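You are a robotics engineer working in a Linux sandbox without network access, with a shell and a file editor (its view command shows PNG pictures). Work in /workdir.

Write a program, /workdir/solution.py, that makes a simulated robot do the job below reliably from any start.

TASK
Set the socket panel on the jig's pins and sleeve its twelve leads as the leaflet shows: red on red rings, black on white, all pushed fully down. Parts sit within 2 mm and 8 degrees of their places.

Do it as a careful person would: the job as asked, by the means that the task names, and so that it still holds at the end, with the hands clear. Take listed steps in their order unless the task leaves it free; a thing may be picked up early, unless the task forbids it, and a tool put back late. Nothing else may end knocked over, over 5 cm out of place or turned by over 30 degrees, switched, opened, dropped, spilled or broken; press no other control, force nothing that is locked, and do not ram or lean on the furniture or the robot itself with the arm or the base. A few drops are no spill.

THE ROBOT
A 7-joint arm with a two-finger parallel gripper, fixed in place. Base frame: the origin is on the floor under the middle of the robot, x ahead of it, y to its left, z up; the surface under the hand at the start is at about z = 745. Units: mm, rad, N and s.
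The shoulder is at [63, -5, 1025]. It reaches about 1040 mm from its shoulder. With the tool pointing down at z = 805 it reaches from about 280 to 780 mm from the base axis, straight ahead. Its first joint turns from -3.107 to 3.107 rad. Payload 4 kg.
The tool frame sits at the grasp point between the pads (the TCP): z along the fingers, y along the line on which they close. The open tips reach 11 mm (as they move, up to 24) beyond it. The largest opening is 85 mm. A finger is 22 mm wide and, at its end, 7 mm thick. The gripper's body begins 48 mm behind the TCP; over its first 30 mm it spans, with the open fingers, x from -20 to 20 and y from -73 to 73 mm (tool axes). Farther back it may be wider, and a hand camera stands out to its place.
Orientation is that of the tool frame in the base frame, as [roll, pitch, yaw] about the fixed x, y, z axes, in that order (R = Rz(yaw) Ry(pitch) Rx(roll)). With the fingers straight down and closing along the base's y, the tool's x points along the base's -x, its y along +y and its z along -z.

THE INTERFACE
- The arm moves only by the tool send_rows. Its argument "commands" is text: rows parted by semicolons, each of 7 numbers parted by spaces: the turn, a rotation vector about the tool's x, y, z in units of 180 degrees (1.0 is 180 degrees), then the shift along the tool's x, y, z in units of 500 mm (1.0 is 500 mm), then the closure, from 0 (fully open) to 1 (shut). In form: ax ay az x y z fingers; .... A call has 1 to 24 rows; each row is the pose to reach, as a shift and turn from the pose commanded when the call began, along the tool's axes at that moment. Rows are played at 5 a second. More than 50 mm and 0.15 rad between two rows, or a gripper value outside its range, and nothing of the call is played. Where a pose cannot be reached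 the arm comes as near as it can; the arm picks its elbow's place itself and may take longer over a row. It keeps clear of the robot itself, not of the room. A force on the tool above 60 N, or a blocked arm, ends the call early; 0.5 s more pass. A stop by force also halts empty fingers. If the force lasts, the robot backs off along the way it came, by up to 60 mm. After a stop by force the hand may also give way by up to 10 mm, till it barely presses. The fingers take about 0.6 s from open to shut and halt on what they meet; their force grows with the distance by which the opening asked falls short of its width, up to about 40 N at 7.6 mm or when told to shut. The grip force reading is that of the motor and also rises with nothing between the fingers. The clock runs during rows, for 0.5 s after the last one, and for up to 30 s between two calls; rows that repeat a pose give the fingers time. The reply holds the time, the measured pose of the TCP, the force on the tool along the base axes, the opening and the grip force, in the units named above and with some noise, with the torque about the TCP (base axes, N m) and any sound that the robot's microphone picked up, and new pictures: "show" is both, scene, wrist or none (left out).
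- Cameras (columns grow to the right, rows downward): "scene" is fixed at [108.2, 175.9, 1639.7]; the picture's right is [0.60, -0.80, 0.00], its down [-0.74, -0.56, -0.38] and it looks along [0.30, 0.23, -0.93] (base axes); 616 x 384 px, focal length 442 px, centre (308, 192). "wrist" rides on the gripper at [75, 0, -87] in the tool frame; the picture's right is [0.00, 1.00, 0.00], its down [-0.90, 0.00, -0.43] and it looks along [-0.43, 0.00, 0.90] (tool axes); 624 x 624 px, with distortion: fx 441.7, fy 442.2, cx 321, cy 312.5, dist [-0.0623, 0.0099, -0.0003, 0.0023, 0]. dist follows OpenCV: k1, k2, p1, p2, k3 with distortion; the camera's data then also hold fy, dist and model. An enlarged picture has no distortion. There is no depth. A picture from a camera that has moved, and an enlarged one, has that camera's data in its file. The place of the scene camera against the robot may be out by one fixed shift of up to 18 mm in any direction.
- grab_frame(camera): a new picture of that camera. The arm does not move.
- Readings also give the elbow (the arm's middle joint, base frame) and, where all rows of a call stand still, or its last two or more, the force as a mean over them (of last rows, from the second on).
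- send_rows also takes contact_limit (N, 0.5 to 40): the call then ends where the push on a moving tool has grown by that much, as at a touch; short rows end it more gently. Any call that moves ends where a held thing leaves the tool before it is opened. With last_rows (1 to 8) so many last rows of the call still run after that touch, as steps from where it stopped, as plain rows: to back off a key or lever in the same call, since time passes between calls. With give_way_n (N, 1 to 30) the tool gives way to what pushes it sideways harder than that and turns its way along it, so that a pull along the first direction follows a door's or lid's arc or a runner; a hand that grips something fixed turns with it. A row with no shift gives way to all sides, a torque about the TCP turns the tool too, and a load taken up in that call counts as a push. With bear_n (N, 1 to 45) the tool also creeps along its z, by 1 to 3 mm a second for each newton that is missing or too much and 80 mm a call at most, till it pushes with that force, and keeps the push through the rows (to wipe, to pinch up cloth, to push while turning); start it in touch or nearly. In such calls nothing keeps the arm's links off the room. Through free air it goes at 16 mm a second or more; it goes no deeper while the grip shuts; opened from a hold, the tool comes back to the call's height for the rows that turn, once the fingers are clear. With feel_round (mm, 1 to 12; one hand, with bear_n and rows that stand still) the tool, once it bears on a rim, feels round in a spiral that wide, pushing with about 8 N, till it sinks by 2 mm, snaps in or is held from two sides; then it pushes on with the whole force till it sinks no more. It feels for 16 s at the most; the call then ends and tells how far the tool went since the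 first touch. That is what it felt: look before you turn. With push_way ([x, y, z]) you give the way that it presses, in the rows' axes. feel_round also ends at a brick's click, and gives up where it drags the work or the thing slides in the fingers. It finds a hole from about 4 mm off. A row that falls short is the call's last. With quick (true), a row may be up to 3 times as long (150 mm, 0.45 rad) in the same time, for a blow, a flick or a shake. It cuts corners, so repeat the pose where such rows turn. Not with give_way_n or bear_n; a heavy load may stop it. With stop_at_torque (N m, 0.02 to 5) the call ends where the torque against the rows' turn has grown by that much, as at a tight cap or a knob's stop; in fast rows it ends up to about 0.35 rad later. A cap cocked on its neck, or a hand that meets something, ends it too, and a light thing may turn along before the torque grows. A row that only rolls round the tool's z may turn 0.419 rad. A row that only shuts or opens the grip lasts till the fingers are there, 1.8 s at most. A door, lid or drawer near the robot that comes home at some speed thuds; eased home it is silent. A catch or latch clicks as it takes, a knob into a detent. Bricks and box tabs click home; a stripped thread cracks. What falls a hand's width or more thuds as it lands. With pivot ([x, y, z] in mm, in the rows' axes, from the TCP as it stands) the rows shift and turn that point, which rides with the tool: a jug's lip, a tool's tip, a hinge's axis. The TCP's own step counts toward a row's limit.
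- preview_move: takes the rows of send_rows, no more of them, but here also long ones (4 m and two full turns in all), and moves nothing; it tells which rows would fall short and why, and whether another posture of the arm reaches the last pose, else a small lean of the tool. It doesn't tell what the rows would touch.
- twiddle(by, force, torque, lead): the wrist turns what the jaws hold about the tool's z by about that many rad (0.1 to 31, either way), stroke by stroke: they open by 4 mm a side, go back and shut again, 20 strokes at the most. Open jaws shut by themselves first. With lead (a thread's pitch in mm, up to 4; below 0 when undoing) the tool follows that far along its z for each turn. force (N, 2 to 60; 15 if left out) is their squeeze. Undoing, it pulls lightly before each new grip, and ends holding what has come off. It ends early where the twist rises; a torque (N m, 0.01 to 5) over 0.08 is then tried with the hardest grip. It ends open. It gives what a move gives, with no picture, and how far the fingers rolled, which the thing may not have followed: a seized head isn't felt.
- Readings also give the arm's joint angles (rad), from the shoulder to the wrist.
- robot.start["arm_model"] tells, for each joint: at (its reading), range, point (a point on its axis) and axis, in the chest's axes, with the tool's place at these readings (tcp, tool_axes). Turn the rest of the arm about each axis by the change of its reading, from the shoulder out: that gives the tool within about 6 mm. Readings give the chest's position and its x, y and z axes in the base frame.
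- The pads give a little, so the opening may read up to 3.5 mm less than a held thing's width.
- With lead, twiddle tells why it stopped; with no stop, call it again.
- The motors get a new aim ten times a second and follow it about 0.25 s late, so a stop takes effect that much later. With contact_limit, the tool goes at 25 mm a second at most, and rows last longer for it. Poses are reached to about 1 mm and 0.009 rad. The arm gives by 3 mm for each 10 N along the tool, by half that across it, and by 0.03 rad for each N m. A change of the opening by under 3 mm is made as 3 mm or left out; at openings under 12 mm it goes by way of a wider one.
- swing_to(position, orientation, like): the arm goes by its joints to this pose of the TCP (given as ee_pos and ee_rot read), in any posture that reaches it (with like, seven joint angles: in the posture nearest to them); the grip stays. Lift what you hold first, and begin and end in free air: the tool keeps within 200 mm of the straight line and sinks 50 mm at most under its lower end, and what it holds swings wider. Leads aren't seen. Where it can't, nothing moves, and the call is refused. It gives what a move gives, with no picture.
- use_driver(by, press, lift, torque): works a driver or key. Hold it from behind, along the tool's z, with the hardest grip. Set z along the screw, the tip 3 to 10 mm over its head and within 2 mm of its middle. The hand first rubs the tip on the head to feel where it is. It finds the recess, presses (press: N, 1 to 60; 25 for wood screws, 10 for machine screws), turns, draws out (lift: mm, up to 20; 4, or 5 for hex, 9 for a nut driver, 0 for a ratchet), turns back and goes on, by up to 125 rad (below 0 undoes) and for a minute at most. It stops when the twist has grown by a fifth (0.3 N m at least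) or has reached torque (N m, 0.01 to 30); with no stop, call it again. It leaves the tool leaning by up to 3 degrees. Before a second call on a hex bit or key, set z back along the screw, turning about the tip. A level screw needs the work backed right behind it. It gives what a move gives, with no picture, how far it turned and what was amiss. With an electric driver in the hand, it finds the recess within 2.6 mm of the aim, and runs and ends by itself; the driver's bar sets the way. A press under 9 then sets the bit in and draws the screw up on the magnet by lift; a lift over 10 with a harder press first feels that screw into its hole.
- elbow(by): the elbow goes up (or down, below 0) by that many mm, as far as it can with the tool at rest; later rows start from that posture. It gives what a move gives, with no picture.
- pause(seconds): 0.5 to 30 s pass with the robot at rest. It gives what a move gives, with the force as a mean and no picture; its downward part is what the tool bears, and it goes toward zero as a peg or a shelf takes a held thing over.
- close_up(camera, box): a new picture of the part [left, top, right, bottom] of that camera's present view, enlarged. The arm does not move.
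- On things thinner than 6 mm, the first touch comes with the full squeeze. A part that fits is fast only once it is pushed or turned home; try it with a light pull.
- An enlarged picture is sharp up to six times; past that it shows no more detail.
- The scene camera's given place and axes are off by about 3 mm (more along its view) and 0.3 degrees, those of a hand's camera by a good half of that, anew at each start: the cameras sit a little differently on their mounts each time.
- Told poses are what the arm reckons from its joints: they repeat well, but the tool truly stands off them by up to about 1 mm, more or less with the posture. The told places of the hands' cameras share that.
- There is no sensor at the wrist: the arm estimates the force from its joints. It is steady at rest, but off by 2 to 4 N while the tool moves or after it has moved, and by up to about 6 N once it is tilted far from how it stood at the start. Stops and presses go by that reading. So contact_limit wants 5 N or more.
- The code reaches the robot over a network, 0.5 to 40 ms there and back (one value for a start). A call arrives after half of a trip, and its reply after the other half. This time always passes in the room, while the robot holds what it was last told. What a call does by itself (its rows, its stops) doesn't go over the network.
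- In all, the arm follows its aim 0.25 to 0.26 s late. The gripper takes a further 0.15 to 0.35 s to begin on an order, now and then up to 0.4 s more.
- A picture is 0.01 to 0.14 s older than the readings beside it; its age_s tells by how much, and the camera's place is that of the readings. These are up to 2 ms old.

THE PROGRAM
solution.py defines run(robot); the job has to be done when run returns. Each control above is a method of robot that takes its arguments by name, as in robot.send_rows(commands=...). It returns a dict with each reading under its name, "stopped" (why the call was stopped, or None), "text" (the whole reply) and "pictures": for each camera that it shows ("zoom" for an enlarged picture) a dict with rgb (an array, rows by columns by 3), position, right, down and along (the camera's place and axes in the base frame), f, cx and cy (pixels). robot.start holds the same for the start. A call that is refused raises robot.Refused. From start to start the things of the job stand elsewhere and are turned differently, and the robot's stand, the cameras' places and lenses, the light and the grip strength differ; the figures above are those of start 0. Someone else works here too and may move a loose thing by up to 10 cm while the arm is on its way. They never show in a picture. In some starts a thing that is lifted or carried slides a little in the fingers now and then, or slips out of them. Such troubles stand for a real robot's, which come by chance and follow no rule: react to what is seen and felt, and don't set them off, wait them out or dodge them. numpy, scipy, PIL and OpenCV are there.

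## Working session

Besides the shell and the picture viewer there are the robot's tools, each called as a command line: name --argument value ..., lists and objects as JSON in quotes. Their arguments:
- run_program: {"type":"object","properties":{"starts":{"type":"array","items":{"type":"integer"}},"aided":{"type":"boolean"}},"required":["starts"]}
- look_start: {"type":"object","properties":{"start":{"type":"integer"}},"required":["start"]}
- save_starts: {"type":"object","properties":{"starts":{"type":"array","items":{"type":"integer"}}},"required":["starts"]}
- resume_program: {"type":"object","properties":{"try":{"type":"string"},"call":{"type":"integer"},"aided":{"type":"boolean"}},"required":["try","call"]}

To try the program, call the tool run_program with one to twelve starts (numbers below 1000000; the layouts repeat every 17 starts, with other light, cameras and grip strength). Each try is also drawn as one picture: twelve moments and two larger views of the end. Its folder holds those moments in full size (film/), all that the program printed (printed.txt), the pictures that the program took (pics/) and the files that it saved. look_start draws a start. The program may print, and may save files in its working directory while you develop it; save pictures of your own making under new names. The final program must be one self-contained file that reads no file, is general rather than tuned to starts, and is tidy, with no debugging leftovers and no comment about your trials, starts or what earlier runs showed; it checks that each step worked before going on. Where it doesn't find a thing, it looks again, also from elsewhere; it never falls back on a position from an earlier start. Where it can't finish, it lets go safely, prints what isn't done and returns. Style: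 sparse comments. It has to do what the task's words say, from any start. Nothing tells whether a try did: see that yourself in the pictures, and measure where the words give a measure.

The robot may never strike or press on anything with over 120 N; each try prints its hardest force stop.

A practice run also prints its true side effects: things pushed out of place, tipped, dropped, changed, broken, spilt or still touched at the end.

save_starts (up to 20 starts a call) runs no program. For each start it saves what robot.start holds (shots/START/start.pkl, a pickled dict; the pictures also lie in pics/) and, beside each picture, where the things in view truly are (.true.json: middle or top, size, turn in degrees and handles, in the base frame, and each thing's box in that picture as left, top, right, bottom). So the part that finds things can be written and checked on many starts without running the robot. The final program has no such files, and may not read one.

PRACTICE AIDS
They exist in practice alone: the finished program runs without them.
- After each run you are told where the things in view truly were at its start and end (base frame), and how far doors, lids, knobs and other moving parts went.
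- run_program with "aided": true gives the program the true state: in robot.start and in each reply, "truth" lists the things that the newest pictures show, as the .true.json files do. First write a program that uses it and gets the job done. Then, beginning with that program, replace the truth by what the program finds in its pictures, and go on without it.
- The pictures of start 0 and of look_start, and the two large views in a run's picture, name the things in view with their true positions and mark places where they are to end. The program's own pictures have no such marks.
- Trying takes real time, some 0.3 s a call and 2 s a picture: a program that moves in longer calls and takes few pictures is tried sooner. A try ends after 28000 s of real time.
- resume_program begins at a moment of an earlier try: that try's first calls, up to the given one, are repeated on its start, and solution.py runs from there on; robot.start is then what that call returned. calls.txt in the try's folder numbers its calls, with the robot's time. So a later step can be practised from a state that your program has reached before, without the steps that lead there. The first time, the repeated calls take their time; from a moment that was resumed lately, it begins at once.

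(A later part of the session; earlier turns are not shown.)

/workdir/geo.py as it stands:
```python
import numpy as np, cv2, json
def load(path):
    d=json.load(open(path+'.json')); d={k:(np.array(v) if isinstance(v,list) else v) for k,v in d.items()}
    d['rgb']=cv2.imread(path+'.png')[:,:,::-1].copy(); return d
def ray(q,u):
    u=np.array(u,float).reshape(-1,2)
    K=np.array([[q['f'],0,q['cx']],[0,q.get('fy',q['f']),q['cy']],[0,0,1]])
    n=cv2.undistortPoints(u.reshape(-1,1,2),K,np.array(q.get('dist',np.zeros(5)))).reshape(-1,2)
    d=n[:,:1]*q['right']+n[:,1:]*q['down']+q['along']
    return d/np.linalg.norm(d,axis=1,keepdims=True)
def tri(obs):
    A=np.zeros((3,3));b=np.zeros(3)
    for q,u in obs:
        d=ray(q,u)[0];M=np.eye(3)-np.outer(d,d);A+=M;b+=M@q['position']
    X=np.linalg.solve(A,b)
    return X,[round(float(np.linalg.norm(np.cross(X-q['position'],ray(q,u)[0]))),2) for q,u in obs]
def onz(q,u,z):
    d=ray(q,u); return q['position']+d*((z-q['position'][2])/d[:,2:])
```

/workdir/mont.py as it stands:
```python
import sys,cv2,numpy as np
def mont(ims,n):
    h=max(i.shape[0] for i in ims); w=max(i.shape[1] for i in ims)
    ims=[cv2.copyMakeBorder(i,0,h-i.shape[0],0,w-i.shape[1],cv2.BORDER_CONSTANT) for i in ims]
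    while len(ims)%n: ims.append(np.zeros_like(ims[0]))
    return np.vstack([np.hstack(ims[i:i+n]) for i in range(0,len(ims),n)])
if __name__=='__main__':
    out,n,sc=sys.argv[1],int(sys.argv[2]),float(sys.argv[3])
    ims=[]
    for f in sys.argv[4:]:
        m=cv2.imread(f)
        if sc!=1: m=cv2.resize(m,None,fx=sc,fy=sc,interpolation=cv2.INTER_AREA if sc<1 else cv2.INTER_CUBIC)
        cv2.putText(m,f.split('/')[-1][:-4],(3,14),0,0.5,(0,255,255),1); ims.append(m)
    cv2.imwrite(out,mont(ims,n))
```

View /workdir/v/a.png

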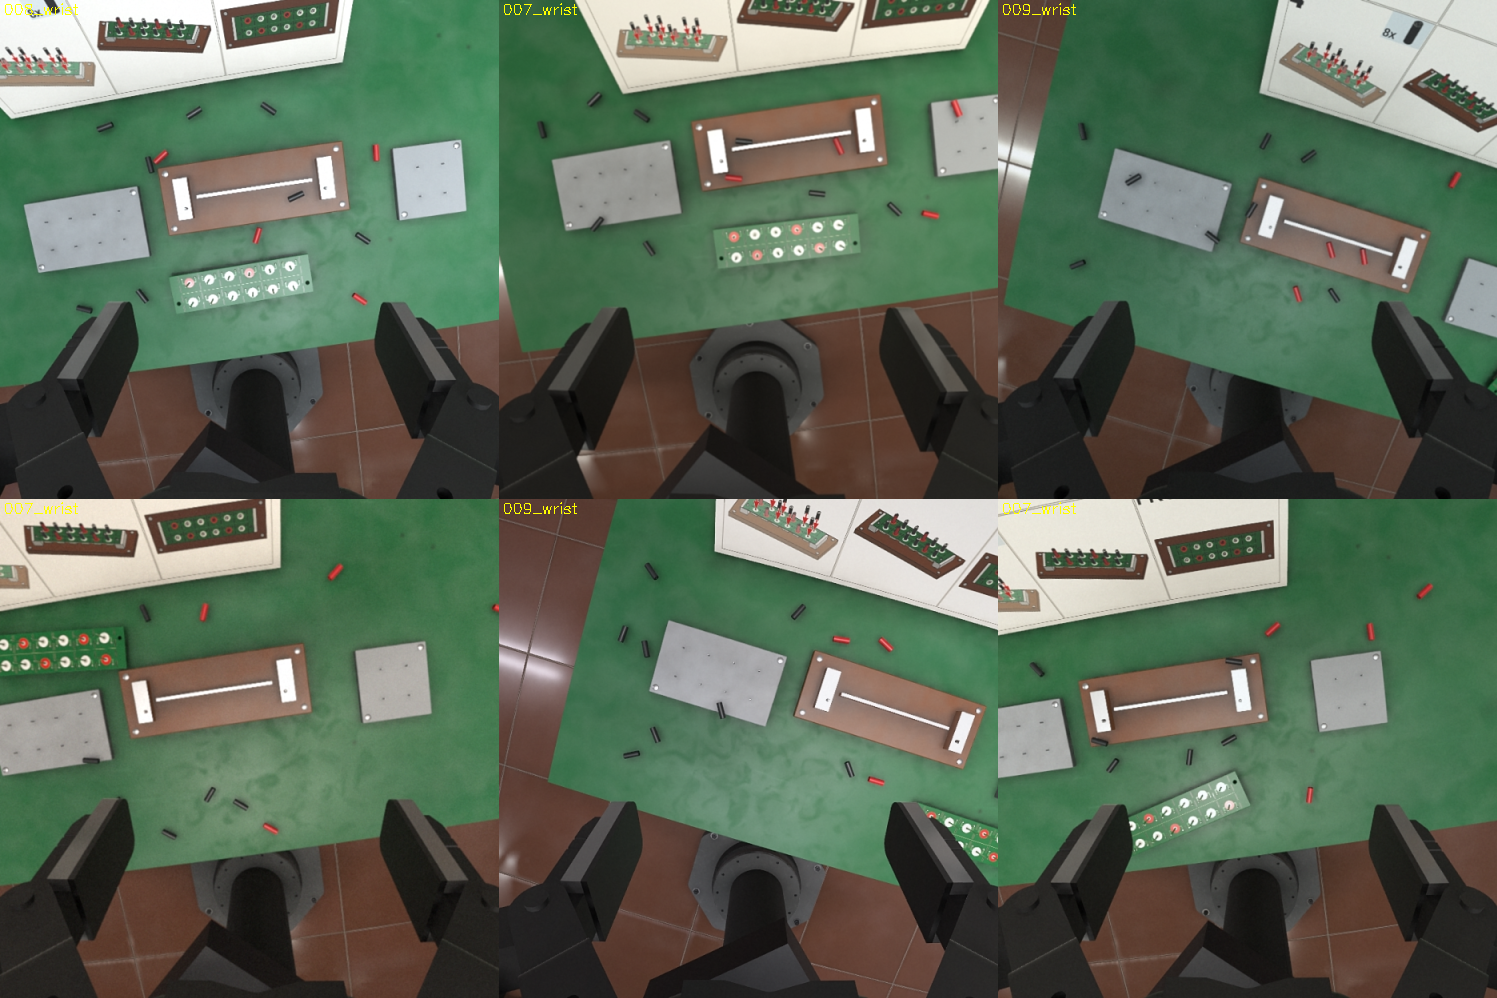

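```bash
cd /workdir; mkdir -p src; cat > src/a_head.py <<'E'
"""Sets the socket panel on the jig's pins and sleeves its twelve leads.

Lengths are in mm. A place is [x, y, z, heading, tilt]. For the hand, heading is the way its x axis
points and tilt leans the fingers towards it; for a thing, they are those of its long axis.
"""
import itertools

import cv2
import numpy as np
from scipy.spatial.transform import Rotation

rad = np.radians
UP = np.array([0, 0, 1.0, 0, 0])

TABLE = 745.0
JIG_SIZE, JIG_BASE, JIG_TOP = (226, 82), TABLE + 12, TABLE + 25
BLOCK_SIZE, RIB_SIZE = (17, 50), (142, 4)
PINS = np.array([[-84.5, -12, 0], [84.5, -12, 0]])
PLATES, PLATE_TOP = (((87, 89), 2), ((151, 89), 4)), TABLE + 10
PANEL_SIZE, PANEL_HEIGHT, BOARD = (180, 50), 11.5, 1.6
LEADS = np.array([[x, y, 0.0] for y in (-13, 13) for x in range(-65, 66, 26)])
LEAD_HEIGHT, RING = 23.5, 6.25
SLEEVE_LENGTH, SLEEVE_RADIUS = 20.0, 3.5
LEAFLET_WIDTH, LEAFLET_DEPTH, LEAFLET_HEIGHT = 420, 193, 265


class Trouble(Exception):
    """A step did not work."""


def wrap(angle):
    return (angle + np.pi) % (2 * np.pi) - np.pi


def unit(v):
    return v / np.linalg.norm(v, axis=-1, keepdims=True)


def axes(place):
    c, s, ct, st = np.cos(place[3]), np.sin(place[3]), np.cos(place[4]), np.sin(place[4])
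    return np.array([[c * ct, -s, -c * st], [s * ct, c, -s * st], [st, 0, ct]])


def tool_axes(place):
    return axes(place) * [1, -1, -1]


def to_world(place, points):
    return np.asarray(points, float) @ axes(place).T + place[:3]


def to_local(place, points):
    return (np.asarray(points, float) - place[:3]) @ axes(place)


def tool_point(place, points):
    return np.asarray(points, float) @ tool_axes(place).T + place[:3]


def hand_at(point, held, heading, tilt):
    """The hand's place that puts the tool point `held` at `point`."""
    place = np.array([0, 0, 0, heading, tilt], float)
    place[:3] = point - tool_point(place, held)
    return place


def corners(size, centre=(0, 0), z=0.0):
    return np.array([[centre[0] + i * size[0] / 2, centre[1] + j * size[1] / 2, z]
                     for i, j in ((-1, -1), (1, -1), (1, 1), (-1, 1))])


def apart(a, b):
    return float(np.hypot(a[0] - b[0], a[1] - b[1]))

E
python - <<'E'
import sys; sys.path.insert(0,'/workdir')
import numpy as np, cv2, glob, pickle, json
from geo import load
from scipy.spatial.transform import Rotation as Rot
# colour statistics of classes
def proj(q,P):
    v=(np.array(P)-q['position']); v=np.array([v@q['right'],v@q['down'],v@q['along']]); n=v[:2]/v[2]; r2=n@n
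    n=n*(1+q['dist'][0]*r2+q['dist'][1]*r2*r2); return np.array([q['cx']+q['f']*n[0],q['cy']+q['fy']*n[1]])
for s in range(17,26):
    fs=sorted(glob.glob(f'/workdir/runs/017_start{s}/pics/*wrist.png'))[1:]; T=pickle.load(open(f'/workdir/runs/017_start{s}/truth.pkl','rb'))
    q=load(fs[1][:-4]); im=q['rgb'].astype(float); g=(im[...,1]-np.maximum(im[...,0],im[...,2]))/(im[...,1]+12)
    print(s,'mat',np.median(im[g>0.15],0),np.percentile(g[g>0.1],[1,10,50,90]).round(2),'white',np.percentile(im.min(2),99.5))
    out={'red':[],'black':[]}
    for t in T[1]:
        if 'sleeve' in t['name']:
            u=proj(q,t['centre'])
            if 5<u[0]<618 and 5<u[1]<380: out[t['name'].split()[1]].append(cv2.getRectSubPix(q['rgb'].astype(np.float32),(3,3),tuple(u)).mean((0,1)).round().astype(int).tolist())
    print('   ',out['red'][:3],out['black'][:4])
E
```

```text
17 mat [ 74. 131.  93.] [0.11 0.16 0.24 0.3 ] white 255.0
    [[211, 93, 98], [209, 78, 81], [188, 82, 80]] [[80, 85, 86], [55, 63, 61], [77, 84, 85], [64, 74, 73]]
18 mat [ 69. 111.  77.] [0.14 0.21 0.28 0.33] white 252.0
    [[154, 64, 63], [190, 77, 76], [185, 73, 72]] [[74, 77, 71], [49, 52, 48], [51, 56, 51], [71, 73, 71]]
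19 mat [ 58. 102.  73.] [0.11 0.18 0.25 0.3 ] white 209.0
    [[148, 52, 52], [158, 62, 65], [144, 64, 67]] [[64, 71, 70], [70, 75, 75], [52, 56, 58], [68, 73, 73]]
20 mat [ 69. 114.  76.] [0.15 0.21 0.29 0.34] white 236.0
    [[204, 65, 63], [207, 59, 58]] [[89, 88, 85], [57, 58, 54], [52, 55, 51]]
21 mat [ 78. 128.  92.] [0.12 0.17 0.26 0.31] white 254.0
    [[217, 85, 89], [172, 63, 60], [226, 79, 83]] [[66, 80, 72], [126, 127, 130], [59, 87, 67]]
22 mat [ 92. 148. 104.] [0.12 0.2  0.28 0.34] white 253.0
    [[246, 97, 96], [202, 77, 74], [174, 65, 58]] [[59, 67, 60], [82, 79, 73], [76, 74, 69], [40, 58, 44]]
23 mat [ 82. 140.  99.] [0.14 0.18 0.26 0.32] white 254.0
    [[236, 102, 103], [215, 88, 88], [228, 78, 81]] [[53, 60, 57], [80, 83, 82], [82, 88, 85], [98, 103, 103]]
24 mat [ 78. 126.  83.] [0.13 0.21 0.31 0.36] white 241.0
    [[164, 74, 59], [198, 75, 69], [226, 89, 85]] [[77, 76, 72], [56, 72, 55], [67, 86, 66], [58, 60, 53]]
25 mat [ 66. 112.  77.] [0.13 0.2  0.27 0.32] white 239.0
    [[174, 63, 62], [153, 65, 58], [144, 73, 65]] [[41, 45, 41], [80, 82, 81], [47, 48, 46], [78, 81, 78]]
```

```bash
cd /workdir; cat > src/b_see.py <<'E'

# ---------------------------------------------------------------- pictures

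class View:
    """A picture with its camera, and maps of how green, red, brown, black and white it is."""

    def __init__(self, picture, shift=0.0, level=None):
        self.centre = np.array(picture['position'], float) + shift
        self.axes = np.array([picture['right'], picture['down'], picture['along']], float)
        self.focal = np.array([picture['f'], picture.get('fy', picture['f'])], float)
        self.middle = np.array([picture['cx'], picture['cy']], float)
        self.dist = np.array(picture.get('dist', np.zeros(5)), float)
        self.rgb = rgb = cv2.GaussianBlur(np.asarray(picture['rgb'], np.float32), (0, 0), 0.6)
        self.size = np.array(rgb.shape[1::-1])
        r, g, b = cv2.split(rgb)
        top, low = rgb.max(axis=2), rgb.min(axis=2)
        green = (g - np.maximum(r, b)) / (g + 12)
        self.level = level or float(np.median(g[green > 0.15]) if (green > 0.15).mean() > 0.03 else 125)
        self.maps = {
            'green': green,
            'red': np.minimum(r - g, r + b - 2 * g) / (r + 25),
            'brown': np.minimum(r - g, 2.5 * (g - b)) / (r + 25),
            'black': -np.log((top + 3 * (top - low) + 10) / self.level),
            'white': low / self.level,
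            'ring': r / self.level - 2 * green,
        }
        self.free = np.ones(rgb.shape[:2], np.float32)

    def project(self, points):
        v = (np.asarray(points, float) - self.centre) @ self.axes.T
        n = v[..., :2] / np.maximum(v[..., 2:], 1e-3)
        x, y = n[..., 0], n[..., 1]
        k1, k2, p1, p2, _ = self.dist
        r2 = np.minimum(x * x + y * y, 2.0)
        bend = np.stack([2 * p1 * x * y + p2 * (r2 + 2 * x * x), p1 * (r2 + 2 * y * y) + 2 * p2 * x * y], -1)
        return (n * (1 + k1 * r2 + k2 * r2 * r2)[..., None] + bend) * self.focal + self.middle

    def scale(self, point):
        return self.focal[0] / ((point - self.centre) @ self.axes[2])

    def at_height(self, point, z):
        """Where the line of sight through a point is at height z."""
        return self.centre + (point - self.centre) * (z - self.centre[2]) / (point[2] - self.centre[2])

    def read(self, image, pixels):
        pixels = np.clip(pixels, -50, 5000).astype(np.float32)
        image = self.maps[image] if isinstance(image, str) else image
        flat = pixels if pixels.ndim == 3 else pixels.reshape(1, -1, 2)
        return cv2.remap(image, flat, None, cv2.INTER_LINEAR).reshape(pixels.shape[:-1] + image.shape[2:])

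    def sample(self, image, points):
        return self.read(image, self.project(points))

    def sees(self, points):
        return self.sample(self.free, points) > 0.99

    def hide(self, points, radius):
        for point, pixel in zip(points, self.project(points)):
            if (point - self.centre) @ self.axes[2] > 25 and np.abs(pixel).max() < 3000:
                cv2.circle(self.free, tuple(int(u) for u in pixel), int(radius * self.scale(point) + 1), 0, -1)


class Grid:
    """Square cells on the table round a point."""

    def __init__(self, centre, half, step):
        self.step, self.n = step, 2 * int(half / step) + 1
        self.origin = np.array(centre[:2], float) - step * (self.n // 2)

    def points(self, z):
        line = np.arange(self.n) * self.step
        x, y = np.meshgrid(self.origin[0] + line, self.origin[1] + line)
        return np.dstack([x, y, np.full_like(x, z)])

    def cells(self, points):
        return (np.asarray(points)[..., :2] - self.origin) / self.step

    def plan(self, views, z, name):
        """A map as seen from above at height z, averaged over the views, and where it is known."""
        points = self.points(z)
        total, count = np.zeros((2, self.n, self.n), np.float32)
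        for view in views:
            pixels = view.project(points)
            seen = view.read(view.free, pixels) > 0.99
            total += view.read(name, pixels) * seen
            count += seen
        return total / np.maximum(count, 1), count > 0

    def matches(self, image, template, reach, turns):
        """The best response of a template (a function of local x and y) per cell, and its heading."""
        line = np.arange(-int(reach / self.step), int(reach / self.step) + 1) * self.step
        x, y = np.meshgrid(line, line)
        best, heading = np.full(image.shape, -np.inf, np.float32), np.zeros(image.shape)
        for turn in turns:
            parts = template(x * np.cos(turn) + y * np.sin(turn), y * np.cos(turn) - x * np.sin(turn))
            means = [cv2.filter2D(image, -1, (part / part.sum()).astype(np.float32)) for part in parts]
            score = means[0] - np.max(means[1:], axis=0)
            heading[score > best] = turn
            best = np.maximum(best, score)
        return best, heading

    def peaks(self, score, heading, z, least, spacing, most):
        score, found = score.copy(), []
        while len(found) < most and score.max() > least:
            j, i = np.unravel_index(score.argmax(), score.shape)
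            found.append((np.r_[self.origin + self.step * np.array([i, j]), z, heading[j, i], 0], float(score[j, i])))
            cv2.circle(score, (int(i), int(j)), int(spacing / self.step), -1e3, -1)
        return found


def box(x, y, size, centre=(0, 0), soft=1.0):
    inside = np.minimum(size[0] / 2 - np.abs(x - centre[0]), size[1] / 2 - np.abs(y - centre[1]))
    return np.clip(inside / soft + 0.5, 0, 1)


def ramp(image, low, high):
    return np.clip((image - low) / (high - low), 0, 1).astype(np.float32)

E
cat > dev.py <<'E'
import sys,glob,json,pickle,os,time
import numpy as np, cv2
from geo import load
from mont import mont
def build(parts=None):
    return ''.join(open(f).read() for f in sorted(glob.glob('/workdir/src/*.py')))
def pics(run,kind='wrist'): return [load(f[:-4]) for f in sorted(glob.glob(f'{run}/pics/*_{kind}.png'))]
def show(a,lo,hi): return cv2.cvtColor((np.clip((a-lo)/(hi-lo),0,1)*255).astype(np.uint8),cv2.COLOR_GRAY2BGR)
def bgr(v): return np.ascontiguousarray(v.rgb[:,:,::-1].astype(np.uint8))
E
python - <<'E'
from dev import *
exec(build())
ims=[]
for s,k in ((18,2),(21,3),(25,2)):
    v=View(pics(f'runs/017_start{s}')[k]); 
    ims+=[show(v.maps['black'],-1,0.6)[:400],show(v.maps['red'],0,0.6)[:400],show(v.maps['brown'],0,0.35)[:400]]
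cv2.imwrite('v/a.png',cv2.resize(mont(ims,3),None,fx=.85,fy=.85,interpolation=cv2.INTER_AREA))
E
```

```text
(no output)
```

View /workdir/v/a.png

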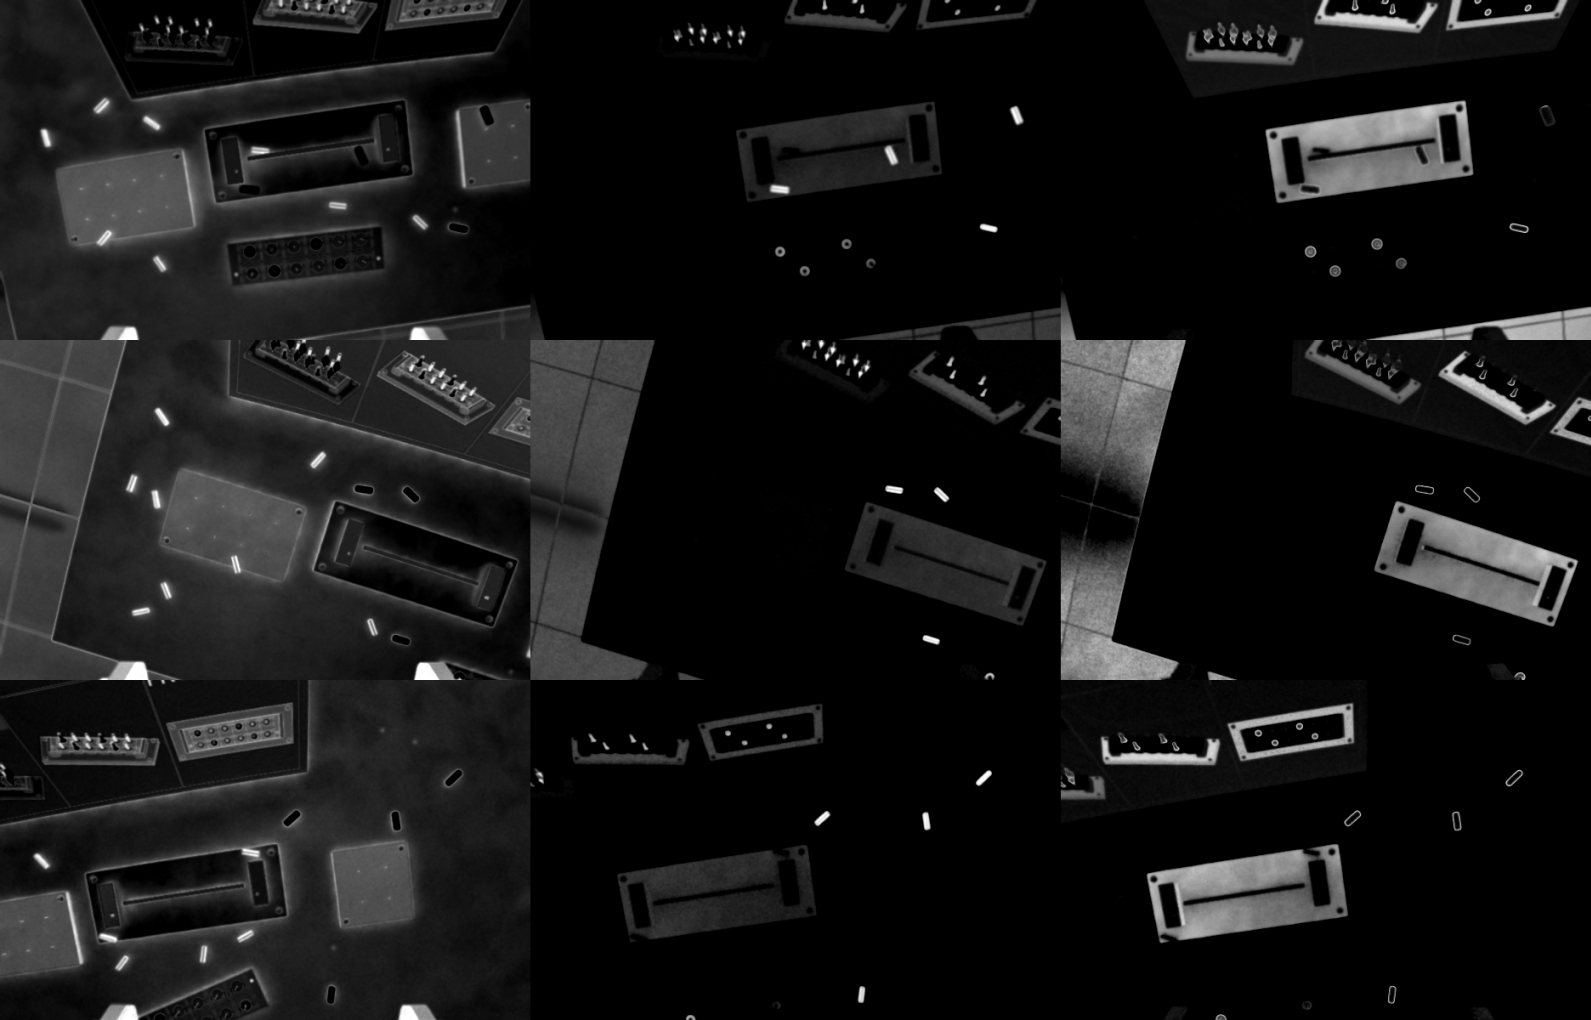

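```bash
cd /workdir; cat > src/c_fit.py <<'E'

# ---------------------------------------------------------------- fitting outlines

def segment(a, b, inner, spacing=2.0):
    """Edge samples: each is a point, the edge's direction there, and a point on its inner side."""
    a, b = np.array(a, float), np.array(b, float)
    count = max(2, int(np.linalg.norm(b - a) / spacing))
    points = a + (np.arange(count)[:, None] + 0.5) / count * (b - a)
    return np.stack(np.broadcast_arrays(points, unit(b - a), np.array(inner, float)), 1)


def rectangle(size, centre=(0, 0), z=0.0):
    c = corners(size, centre, z)
    return np.concatenate([segment(c[i - 1], c[i], [*centre, z])[1:-1] for i in range(4)])


def circle(centre, radius, count=32):
    a = np.arange(count) * 2 * np.pi / count
    out = np.c_[np.cos(a), np.sin(a), 0 * a]
    return np.stack(np.broadcast_arrays(centre + radius * out, np.cross([0, 0, 1], out), centre), 1)


def sleeve_outline(eye):
    """The silhouette of a sleeve that lies along x, seen from eye."""
    half, radius = SLEEVE_LENGTH / 2, SLEEVE_RADIUS
    parts = []
    for end in (-1, 1):
        rim = circle(np.array([0, 0, end * (half - 0.15)]), radius - 0.1, 48)[:, :, [2, 0, 1]]
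        sight = eye - rim[:, 0]
        side_seen = (sight * rim[:, 0])[:, 1:].sum(axis=1) > 0
        rim[:, 2] = 0
        parts.append(rim[side_seen != (end * sight[:, 0] > 0)])
    across = np.hypot(eye[1], eye[2])
    for sign in (-1, 1):
        a = np.arctan2(eye[2], eye[1]) + sign * np.arccos(min(1.0, radius / across))
        y, z = radius * np.cos(a), radius * np.sin(a)
        parts.append(segment([1 - half, y, z], [half - 1, y, z], [0, 0, 0], 0.7))
    return np.concatenate(parts)


def find_edges(view, name, pixels, normals, reach):
    """How far out along each normal the map falls most steeply, and whether there is an edge at all."""
    steps = np.arange(-int(2 * reach) - 3, int(2 * reach) + 4) / 2
    profile = view.read(name, pixels[:, None] + steps[:, None] * normals[:, None])
    fall = (profile[:, :-6] - profile[:, 6:]) * (1 - 0.4 * (steps[3:-3] / reach) ** 2)
    found = steps[3:-3][fall.argmax(axis=1)]
    for _ in range(2):
        window = found[:, None] + np.linspace(-2.5, 2.5, 11)
        colour = view.read(view.rgb, pixels[:, None] + window[..., None] * normals[:, None])
        step = colour[:, 0] - colour[:, -1]
        share = np.einsum('nkc,nc->nk', colour - colour[:, -1:], step) / ((step ** 2).sum(axis=1)[:, None] + 1)
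        found = found + np.clip((share.sum(axis=1) - 5.5) / 2, -1.5, 1.5)
    clear = view.read(view.free, pixels + found[:, None] * normals) > 0.99
    return found, clear & (fall.max(axis=1) > 0.08) & (np.linalg.norm(step, axis=1) > 0.1 * view.level)


def fit(views, outline, name, guess, spread, reaches):
    """Shifts and turns a place, by about `spread` at most, till its outline lies on the views' edges.

    Returns the place and the share of the outline in sight that was found.
    """
    place, spread, swell = np.array(guess, float), np.r_[spread, 0.25], 0.0
    for reach in reaches:
        slopes, misses, widths, in_sight = [], [], [], 0
        for view in views:
            edge = outline(to_local(place, view.centre)) if callable(outline) else outline
            edge = edge[view.sees(to_world(place, edge[:, 0]))] if len(edge) else edge
            if not len(edge):
                continue
            pixels = view.project(to_world(place, edge[:, 0]))
            normals = unit(view.project(to_world(place, edge[:, 0] + 0.05 * edge[:, 1])) - pixels)[:, ::-1] * [1, -1]
            outward = pixels - view.project(to_world(place, edge[:, 2]))
            normals *= np.where((outward * normals).sum(axis=1) < 0, -1, 1)[:, None]
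            width = max(reach * view.scale(to_world(place, edge[:, 0].mean(axis=0))), 1.5)
            found, good = find_edges(view, name, pixels, normals, width)
            moved = [((view.project(to_world(place + 1e-3 * d, edge[:, 0])) - pixels) * normals).sum(axis=1) * 1e3
                     for d in np.eye(5)]
            slopes.append(np.c_[np.transpose(moved), np.ones(len(edge))][good] * spread)
            misses.append(found[good] - swell)
            widths.append(np.full(good.sum(), width))
            in_sight += len(edge)
        if sum(map(len, misses)) < 8:
            return place, 0.0
        slopes, misses, widths = map(np.concatenate, (slopes, misses, widths))
        strayed = np.r_[place - guess, swell] / np.maximum(spread, 1e-9)
        change = np.zeros(6)
        for narrow in (1, 0.5, 0.3, 0.2, 0.2):
            weight = 1 / (1 + ((misses - slopes @ change) / np.maximum(widths * narrow, 0.4)) ** 2) ** 2
            change = np.linalg.solve(slopes.T * weight @ slopes + np.eye(6), slopes.T @ (weight * misses) - strayed)
        place, swell = place + (change * spread)[:5], swell + change[5] * spread[5]
    return place, float((np.abs(misses - slopes @ change) < np.maximum(0.5 * widths, 1.0)).sum() / in_sight)

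E
cat > src/d_find.py <<'E'

# ---------------------------------------------------------------- finding the things

JIG_OUTLINE = np.concatenate([rectangle(BLOCK_SIZE, (x, 0)) for x in PINS[:, 0]] + [rectangle(RIB_SIZE)])
RINGS_OUTLINE = np.concatenate([circle(lead, RING) for lead in LEADS])
HALF_TURN = np.array([0, 0, 0, np.pi, 0])


def turned_to_dark(views, place, name, sign):
    """The place or its half turn: the one where the pin places stand out more on that map."""
    def contrast(p):
        spots = to_world(p, (PINS[:, None] + corners((2, 2))).reshape(-1, 3))
        return sign * np.mean(np.concatenate([view.sample(name, spots)[view.sees(spots)] for view in views]))
    return max(place, place + HALF_TURN, key=contrast)


def find_jig(views):
    def template(x, y):
        blocks = box(np.abs(x), y, (14, 46), (PINS[1, 0], 0), 4)
        return (box(x, y, (220, 76), soft=4) - box(np.abs(x), y, (28, 60), (PINS[1, 0], 0), 4),
                box(x, y, (256, 112), soft=4) - box(x, y, (234, 90), soft=4), 0.001 + blocks)
    grid = Grid(np.mean([view.centre for view in views], axis=0), 520, 4)
    brown, _ = grid.plan(views, JIG_BASE, 'brown')
    score, heading = grid.matches(ramp(brown, 0.06, 0.16), template, 142, rad(np.arange(0, 180, 3)))
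    for guess, _ in grid.peaks(score, heading, JIG_TOP, 0.25, 60, 3):
        place, share = fit(views, JIG_OUTLINE, 'white', guess, [8, 8, 2, 0.1, 0], (9, 5, 2, 1))
        if share > 0.6 and any(view.sees(to_world(place, corners((190, 50)))).all() for view in views):
            return turned_to_dark(views, place, 'white', -1)
    return None


def find_plates(views, jig):
    grid = Grid(jig, 480, 3)
    grey = ramp(grid.plan(views, PLATE_TOP, 'white')[0], 0.7, 0.95) * ramp(grid.plan(views, PLATE_TOP, 'green')[0], 0.12, 0.06)
    plates = []
    for size, columns in PLATES:
        def template(x, y):
            rim = box(x, y, np.add(size, 20), soft=3) - box(x, y, np.add(size, 4), soft=3)
            return box(x, y, size, soft=3), rim * (np.abs(x) > size[0] / 2), rim * (np.abs(y) > size[1] / 2)
        score, heading = grid.matches(grey, template, 104, jig[3] + rad(np.arange(-45, 45, 3)))
        for guess, _ in grid.peaks(score, heading, PLATE_TOP, 0.68, 100, 1):
            plates.append((fit(views, rectangle(size), 'white', guess, [4, 4, 0, 0.05, 0], (4, 2, 1))[0], size, columns))
    return plates


def find_leaflet(views):
    """The middle of the leaflet's foot; it leans back along the place's y."""
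    def template(x, y):
        return (box(x, y, (LEAFLET_WIDTH, 20), (0, 10), 4), box(x, y, (LEAFLET_WIDTH, 12), (0, -6), 4),
                box(np.abs(x), y, (20, 12), (LEAFLET_WIDTH / 2 + 10, 6), 4))
    grid = Grid(np.mean([view.centre for view in views], axis=0), 620, 4)
    paper = ramp(grid.plan(views, TABLE, 'white')[0], 0.9, 1.3)
    facing = np.arctan2(grid.origin[1] + 620, grid.origin[0] + 620) - np.pi / 2
    score, heading = grid.matches(paper, template, 236, facing + rad(np.arange(-60, 60, 1.5)))
    foot = segment([-LEAFLET_WIDTH / 2, 0, 0], [LEAFLET_WIDTH / 2, 0, 0], [0, 50, 0], 5)
    for guess, _ in grid.peaks(score, heading, TABLE, 0.6, 100, 1):
        return fit(views, foot, 'white', guess, [4, 4, 0, 0.03, 0], (6, 3))[0]
    return None


def find_panel(views, near, half, z):
    def template(x, y):
        distance = np.min([np.hypot(x - lead[0], y - lead[1]) for lead in LEADS], axis=0)
        rings = np.clip(RING - distance, 0, 1)
        return rings, box(x, y, (170, 50)) * np.clip(distance - RING - 2, 0, 1)
    grid = Grid(near, half, 2)
    found = []
    for view in views:
        image, known = grid.plan([view], z, 'ring')
        score, heading = grid.matches(ramp(image, 0.5, 1.2) * known, template, 90, rad(np.arange(0, 180, 3)))
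        found += grid.peaks(score, heading, z, 0.35, 60, 1)
    for guess, _ in sorted(found, key=lambda f: -f[1]):
        place, share = fit(views, RINGS_OUTLINE, 'ring', guess, [4, 4, 3, 0.05, 0], (4, 2, 1, 1))
        if share > 0.5:
            return turned_to_dark(views, place, 'black', 1)
    return None


def spot_sleeves(view, near, half, z):
    """Sleeves that seem to lie at height z: a list of colour, place and score."""
    def template(x, y):
        return (box(x, y, (18, 5.5)), box(x, y, (18, 2.5), (0, 6.5)), box(x, y, (18, 2.5), (0, -6.5)),
                box(np.abs(x), y, (3, 6), (13.5, 0)))
    grid = Grid(near, half, 1.0)
    found = []
    for colour, low, high in (('red', 0.2, 0.42), ('black', -0.35, 0.15)):
        image, known = grid.plan([view], z, colour)
        image = ramp(image, low, high)
        score, heading = grid.matches(image, template, 16, rad(np.arange(0, 180, 10)))
        score[cv2.erode(known.astype(np.uint8), np.ones((21, 21), np.uint8)) == 0] = 0
        for place, value in grid.peaks(score, heading, z, 0.3, 6, 40):
            found.append((colour, place, value))
    return found

E
cat > t1.py <<'E'
from dev import *
exec(build())
def draw(im,v,place,edge,col):
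    for u in v.project(to_world(place,edge[:,0])): cv2.circle(im,(int(u[0]*16),int(u[1]*16)),6,col,-1,cv2.LINE_AA,4)
for s in range(17,26):
    V=[View(p) for p in pics(f'runs/017_start{s}')[1:]]
    for v in V: v.free[375:,:200]=0; v.free[375:,440:]=0; v.free[520:]=0
    T={}
    for t in pickle.load(open(f'runs/017_start{s}/truth.pkl','rb')):
        for x in t: T[(x['name'],*x['centre'])]=x
    t0=time.time()
    J=[find_jig([v]) for v in V]; t1=time.time()
    jig=find_jig(V); print(s,[None if j is None else np.round(j[:3]-jig[:3],1) for j in J],np.round(jig[:3],1),np.degrees(wrap(jig[3])).round(1),round(t1-t0,1))
    pl=find_plates(V,jig); lf=find_leaflet(V); t2=time.time(); pn=find_panel(V,jig,480,756.5); t3=time.time()
    print('  plates',[(to_local(jig,p[0][:3])[:2].round(),np.degrees(wrap(p[0][3]-jig[3])).round()) for p in pl],'leaf',None if lf is None else (to_local(jig,lf[:3])[:2].round(),np.degrees(wrap(lf[3]-jig[3])).round(),to_world(lf,[0,96.5,0])[:2].round(),np.degrees(lf[3]).round()),[(x['centre'],x['yaw']) for x in T.values() if x['name']=='leaflet'])
    print('  panel',pn[:3].round(1),np.degrees(wrap(pn[3])).round(1),[(x['centre'],x['yaw']) for x in T.values() if 'panel' in x['name']],round(t2-t1,1),round(t3-t2,1))
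    S=np.array([to_local(jig,x['centre']) for x in T.values() if 'sleeve' in x['name']]); print('  ',len(S),S.min(0).round(),S.max(0).round())
E
python t1.py
```

```text
17 [None, array([ 1.3, -2.2, 13.6]), None, None] [496.1 378.7 766.7] -45.0 3.6
  plates [(array([223., -20.]), np.float64(-0.0)), (array([-218.,  -20.]), np.float64(0.0))] leaf (array([-79., 136.]), np.float64(0.0), array([604., 600.]), np.float64(-45.0)) [([602.0, 598.0, 878.0], -45.0)]
  panel [391.2 317.9 754.5] -43.7 [([390.0, 318.0, 763.0], -44.0)] 5.4 11.3
   12 [-245. -163.  -19.] [160. 102.  -6.]
18 [None, array([ 0.2, -2. ,  7.8]), None, None] [564.6 377.6 772.1] -45.0 3.4
  plates [(array([222., -20.]), np.float64(0.0)), (array([-218.,  -20.]), np.float64(0.0))] leaf (array([17., 90.]), np.float64(-1.0), array([709., 497.]), np.float64(-46.0)) [([709.0, 493.0, 878.0], -46.0)]
  panel [469.3 305.7 760.3] -46.6 [([470.0, 306.0, 763.0], -47.0)] 5.4 12.3
   12 [-302. -110.  -24.] [207.  90. -11.]
19 [None, array([ 2.2, -0.6, 11.3]), array([-2.6,  2.5, 15.1]), None] [355.3 446.8 764.7] -44.9 3.4
  plates [(array([219., -20.]), np.float64(-0.0)), (array([-221.,  -19.]), np.float64(-0.0))] leaf (array([ 66., 145.]), np.float64(1.0), array([571., 572.]), np.float64(-44.0)) [([570.0, 571.0, 878.0], -44.0)]
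  panel [540.4 173.9 753.9] -154.9 [([540.0, 173.0, 763.0], -155.0)] 5.2 12.1
   12 [-344. -132.  -16.] [124. 113.  -4.]
20 [None, array([-1.3,  0.6, 11.6]), None, None] [463.8 409.5 769.4] -45.0 3.8
  plates [(array([218., -20.]), np.float64(0.0)), (array([-223.,  -20.]), np.float64(0.0))] leaf (array([-113.,  141.]), np.float64(-1.0), array([553., 656.]), np.float64(-46.0)) [([550.0, 655.0, 878.0], -46.0)]
  panel [382.5 601.2 758.6] 129.2 [([382.0, 601.0, 763.0], 129.0)] 5.0 12.4
   12 [-350. -185.  -21.] [363. 121. -11.]Traceback (most recent call last):
  File "/workdir/t1.py", line 13, in <module>
    jig=find_jig(V); print(s,[None if j is None else np.round(j[:3]-jig[:3],1) for j in J],np.round(jig[:3],1),np.degrees(wrap(jig[3])).round(1),round(t1-t0,1))
                                                                    ~~~^^^^
TypeError: 'NoneType' object is not subscriptable
```

```bash
cd /workdir; cat > t2.py <<'E'
from dev import *
exec(build())
ims=[]
for f in ('runs/017_start17','runs/017_start22'):
    p=pics(f)[0]; v=View(p)
    s=pickle.load(open(f'shots/{int(f.split("start")[1])%17}/start.pkl','rb'))
    R=Rotation.from_euler('xyz',s['ee_rot']).as_matrix()
    # tool frame from camera axes
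    M=np.array([[0,1,0],[-0.9035,0,-0.4286],[-0.4286,0,0.9035]]); R=v.axes.T@M; o=v.centre-R@[75.2,0,-88]
    print(np.round(o,1),s['ee_pos'])
    k=5; im=cv2.resize(np.ascontiguousarray(np.clip(p['rgb'][:,:,::-1]*2.0,0,255).astype(np.uint8)),None,fx=k,fy=k,interpolation=cv2.INTER_CUBIC)
    for sg in (-1,1):
        w=42.55; tip=10.9
        for a,b in (((11,w,tip),(-11,w,tip)),((-11,w,tip),(-11,w,tip-37)),((11,w,tip),(11,w+7,tip)),((11,w+7,tip),(11,w+7,tip-37)),((11,w,tip),(11,w,tip-37))):
            e=segment(np.array(a)*[1,sg,1],np.array(b)*[1,sg,1],[0,0,0],1.5)[:,0]
            for u in v.project(o+e@R.T): cv2.circle(im,(int((u[0]+.5)*k),int((u[1]+.5)*k)),2,(0,255,255),-1)
    ims+=[im[370*k:530*k,60*k:210*k],im[370*k:530*k,440*k:590*k]]
cv2.imwrite('v/a.png',mont(ims[:2],2))
E
python t2.py
```

```text
[  83.3  452.6 1038.8] [473.1, 303.0, 1009.4]
[ 135.   399.2 1070.4] [424.5, 176.8, 1036.1]
```

View /workdir/v/a.png

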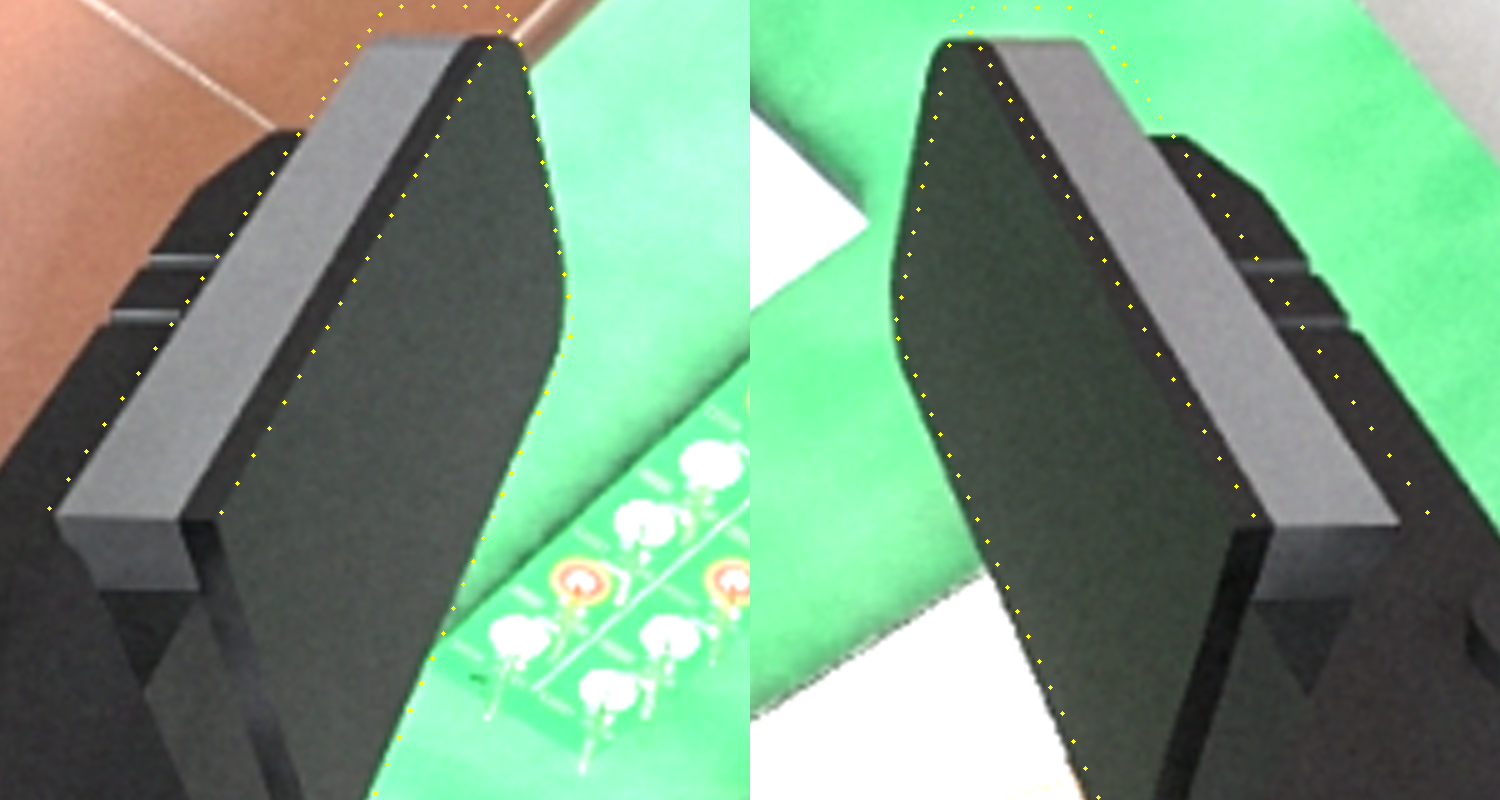

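```bash
cd /workdir; python - <<'E'
import re
s=open('src/b_see.py').read()
s=s.replace("import itertools\n","")
s=s.replace('''    def scale(self, point):''','''    def seen_from(self, position, turn):
        view = copy.copy(self)
        view.centre, view.axes = (self.centre - position) @ turn, self.axes @ turn
        return view

    def scale(self, point):''')
open('src/b_see.py','w').write(s)
s=open('src/a_head.py').read()
s=s.replace("import itertools\n","import copy\nimport itertools\n")
open('src/a_head.py','w').write(s)
s=open('src/d_find.py').read()
a=s.index("    grid = Grid(near, half, 2)\n"); b=s.index("        place, share = fit(views, RINGS_OUTLINE")
s=s[:a]+'''    grid = Grid(near, half, 3)
    image = ramp(grid.plan(views, z, 'ring')[0], 0.5, 1.2)
    score, heading = grid.matches(image, template, 90, rad(np.arange(0, 180, 3)))
    for guess, _ in grid.peaks(score, heading, z, 0.35, 60, 3):
'''+s[b:]
s+='''
def find_fingers(views):
    """How far the open fingers seem to be from where they are, in views given in the tool's axes."""
    half, tip = OPEN / 2, fingertip(OPEN)
    edges = np.concatenate([segment([-6, half, tip], [5, half, tip], [0, half, 0], 0.5),
                            segment([-11, half, tip - 7], [-11, half, tip - 30], [0, half, 0], 1.0),
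                            segment([10.3, half + 1, tip - 1.8], [10.3, half + 5, tip - 1.8], [0, half + 3, 0], 0.2)])
    place, share = fit(views, np.concatenate([edges, edges * [1, -1, 1]]), 'dark', np.zeros(5), [3, 3, 3, 0, 0], (3.5, 2, 1, 0.6))
    return place[:3] if share > 0.4 else None

'''
open('src/d_find.py','w').write(s)
s=open('src/b_see.py').read()
s=s.replace("""            'white': low / self.level,""","""            'dark': -top / self.level,
            'white': low / self.level,""")
open('src/b_see.py','w').write(s)
s=open('src/a_head.py').read()
s=s.replace("LEAFLET_WIDTH, LEAFLET_DEPTH, LEAFLET_HEIGHT = 420, 193, 265\n","LEAFLET_WIDTH, LEAFLET_DEPTH, LEAFLET_HEIGHT = 420, 193, 265\nOPEN = 85.0\n")
s+='''
def fingertip(opening):
    """How far the fingertips reach beyond the TCP."""
    return np.sqrt(57.15 ** 2 - (opening / 2 - 6) ** 2) - 33.05

'''
open('src/a_head.py','w').write(s)
E
cat > t2.py <<'E'
from dev import *
exec(build())
D=[]
for i in range(17):
    s=pickle.load(open(f'shots/{i}/start.pkl','rb')); v=View(s['pictures']['wrist']); R=Rotation.from_euler('xyz',s['ee_rot']).as_matrix()
    l=v.seen_from(np.array(s['ee_pos']),R); d=find_fingers([l]); D.append(d); print(i,l.centre.round(2),l.axes[2].round(4),None if d is None else d.round(2),s['width'])
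D=np.array([d for d in D if d is not None]); print(D.mean(0),D.std(0))
M=l.axes; c=l.centre
for s in range(17,26):
    P=pics(f'runs/017_start{s}')[1:]; V=[View(p) for p in P]; Rs=[v.axes.T@M for v in V]
    L=[v.seen_from(v.centre-R@c,R) for v,R in zip(V,Rs)]
    d=find_fingers(L); print(s,d.round(2),[find_fingers([l]).round(1) if find_fingers([l]) is not None else None for l in L])
    V=[View(p,-R@d) for p,R in zip(P,Rs)]
    for v in V: v.free[375:,:200]=0; v.free[375:,440:]=0; v.free[520:]=0
    T={}
    for t in pickle.load(open(f'runs/017_start{s}/truth.pkl','rb')):
        for x in t: T[(x['name'],*x['centre'])]=x
    x=[x for x in T.values() if 'panel' in x['name']][0]; g=np.r_[x['centre'][:2],756.5,rad(x['yaw']),0]
    pn,sh=fit(V,RINGS_OUTLINE,'ring',g,[4,4,4,.05,0],(4,2,1,1)); print('   panel err',(pn-g)[:3].round(1),round(sh,2),[ (fit([v],RINGS_OUTLINE,'ring',g,[4,4,4,.05,0],(4,2,1,1))[0]-g)[:3].round(1) for v in V if v.sees(to_world(g,LEADS)).all()])
E
python t2.py
```

```text
0 [ 75.18   0.28 -88.05] [-4.304e-01 -4.000e-04  9.026e-01] [-0.68  0.66 -0.89] 85.1
1 [ 75.2   -0.33 -88.4 ] [-0.4292  0.0014  0.9032] [-0.12 -0.66 -0.93] 85.2
2 [ 75.2   0.1 -87.8] [-4.297e-01  3.000e-04  9.029e-01] [-0.13 -0.29 -4.02] 85.2
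3 [ 75.5    0.46 -88.2 ] [-4.301e-01  3.000e-04  9.028e-01] [0.2  0.88 0.09] 85.2
4 [ 74.8    0.18 -88.  ] [-4.293e-01 -9.000e-04  9.031e-01] [ 1.43 -0.48 -2.94] 85.2
5 [ 7.55e+01 -2.00e-02 -8.80e+01] [-4.311e-01 -4.000e-04  9.023e-01] [ 2.2  -0.42 -1.64] 85.3
6 [ 7.51e+01  1.00e-02 -8.79e+01] [-4.297e-01  6.000e-04  9.029e-01] [ 1.9   2.07 -2.09] 85.2
7 [ 74.9  -0.5 -88.1] [-0.4292 -0.001   0.9033] [ 2.13 -1.52 -4.6 ] 85.3
8 [ 74.6   -0.61 -88.  ] [-0.431   0.0019  0.9024] [ 1.15 -0.81  0.74] 85.1
9 [ 75.3  -0.2 -87.8] [-0.4298 -0.0017  0.903 ] [-1.38 -0.85 -1.18] 85.2
10 [ 74.9   -0.61 -87.9 ] [-4.306e-01  7.000e-04  9.025e-01] [0.25 0.11 0.55] 85.2
11 [ 74.9    0.27 -87.7 ] [-4.319e-01  2.000e-04  9.019e-01] [ 1.51  1.77 -0.74] 85.3
12 [ 7.53e+01  1.00e-02 -8.82e+01] [-4.298e-01 -7.000e-04  9.029e-01] [-0.2  -0.48 -2.46] 85.3
13 [ 75.7    0.11 -87.8 ] [-4.287e-01 -4.000e-04  9.034e-01] [ 1.04  0.15 -1.49] 85.3
14 [ 75.12   0.17 -87.85] [-4.318e-01 -9.000e-04  9.020e-01] [ 0.45  0.04 -1.66] 85.2
15 [ 75.4   -0.91 -88.3 ] [-4.308e-01  9.000e-04  9.024e-01] [-1.98  0.57  3.13] 85.1
16 [ 75.12  -0.78 -88.45] [-4.315e-01  9.000e-04  9.022e-01] [ 2.79 -0.58 -2.1 ] 85.2
[ 0.6221857   0.00911124 -1.30844539] [1.27349966 0.91363403 1.77641933]
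17 [-1.25 -1.    0.96] [array([-0.9, -1. ,  0.6]), array([-0.9, -1. ,  0.6]), array([-1.1, -1. ,  0.5]), array([-1.1, -1. ,  0.5])]
   panel err [ 2.3 -0.4 -1.4] 0.97 [array([ 2.7, -0.2,  0.5])]
18 [-0.2  -0.47 -3.7 ] [array([ 0.1, -0.5, -4.1]), array([ 0.2, -0.5, -4.1]), array([-0.1, -0.4, -4.1]), array([-0.1, -0.4, -4.1])]
   panel err [ 0.5 -0.1 -0.5] 0.85 [array([0.7, 0.1, 1.1])]
19 [-0.81 -1.39  0.85] [array([-0.5, -1.4,  0.4]), array([-0.6, -1.4,  0.4]), array([-0.7, -1.4,  0.4]), array([-0.6, -1.4,  0.4])]
   panel err [ 1.4 -0.2 -2. ] 0.98 [array([ 1.4, -0.8,  1.4])]
20 [ 2.06 -0.77 -2.77] [array([ 2.3, -0.8, -3.1]), array([ 2.4, -0.8, -3.2]), array([ 2.2, -0.7, -3.1]), array([ 2.2, -0.7, -3.2])]
   panel err [ 0.4 -1.4 -0.3] 1.0 [array([-0.2, -1. , -1.7]), array([ 0.5, -1.3,  0.1])]
21 [ 0.34  1.83 -1.86] [array([ 0.5,  1.8, -2.2]), array([ 0.4,  1.9, -2.1]), array([ 0.4,  1.9, -2.2]), array([ 0.4,  1.9, -2.1])]
   panel err [ 1.2 -2.4 -1. ] 0.97 [array([ 1.8, -1.5,  1.6])]
22 [ 1.67 -1.59 -4.55] [array([ 1.8, -1.7, -4.9]), array([ 1.9, -1.6, -4.8]), array([ 2. , -1.6, -4.9]), array([ 1.8, -1.6, -4.9])]
   panel err [-0.7 -0.2 -0.5] 0.98 [array([-0.6,  0. ,  0.2])]
23 [-0.51 -1.08 -1.29] [array([-0.3, -1.1, -1.6]), array([-0.1, -1.1, -1.7]), array([-0.2, -1.1, -1.6]), array([-0.2, -1.1, -1.6])]
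   panel err [0.8 0.1 1.4] 0.91 [array([0.3, 1.2, 1.1]), array([ 0.8, -0.2,  0.6]), array([0.8, 0.2, 0.8])]
24 [-1.81  0.85 -0.72] [array([-1.6,  0.8, -1. ]), array([-1.8,  0.9, -1. ]), array([-1.6,  0.9, -1.1]), array([-1.7,  0.9, -1. ])]
   panel err [ 1.1 -0.9  1. ] 1.0 [array([ 1. , -0.9,  0.9])]
25 [-2.27 -2.32  0.37] [array([-2.2, -2.4,  0. ]), array([-2. , -2.3,  0. ]), array([-2.1, -2.4,  0. ]), array([-2.1, -2.3,  0.1])]
   panel err [1.6 0.6 0.9] 0.96 [array([1.3, 0.3, 0.4]), array([1.5, 0.6, 0.3])]
```

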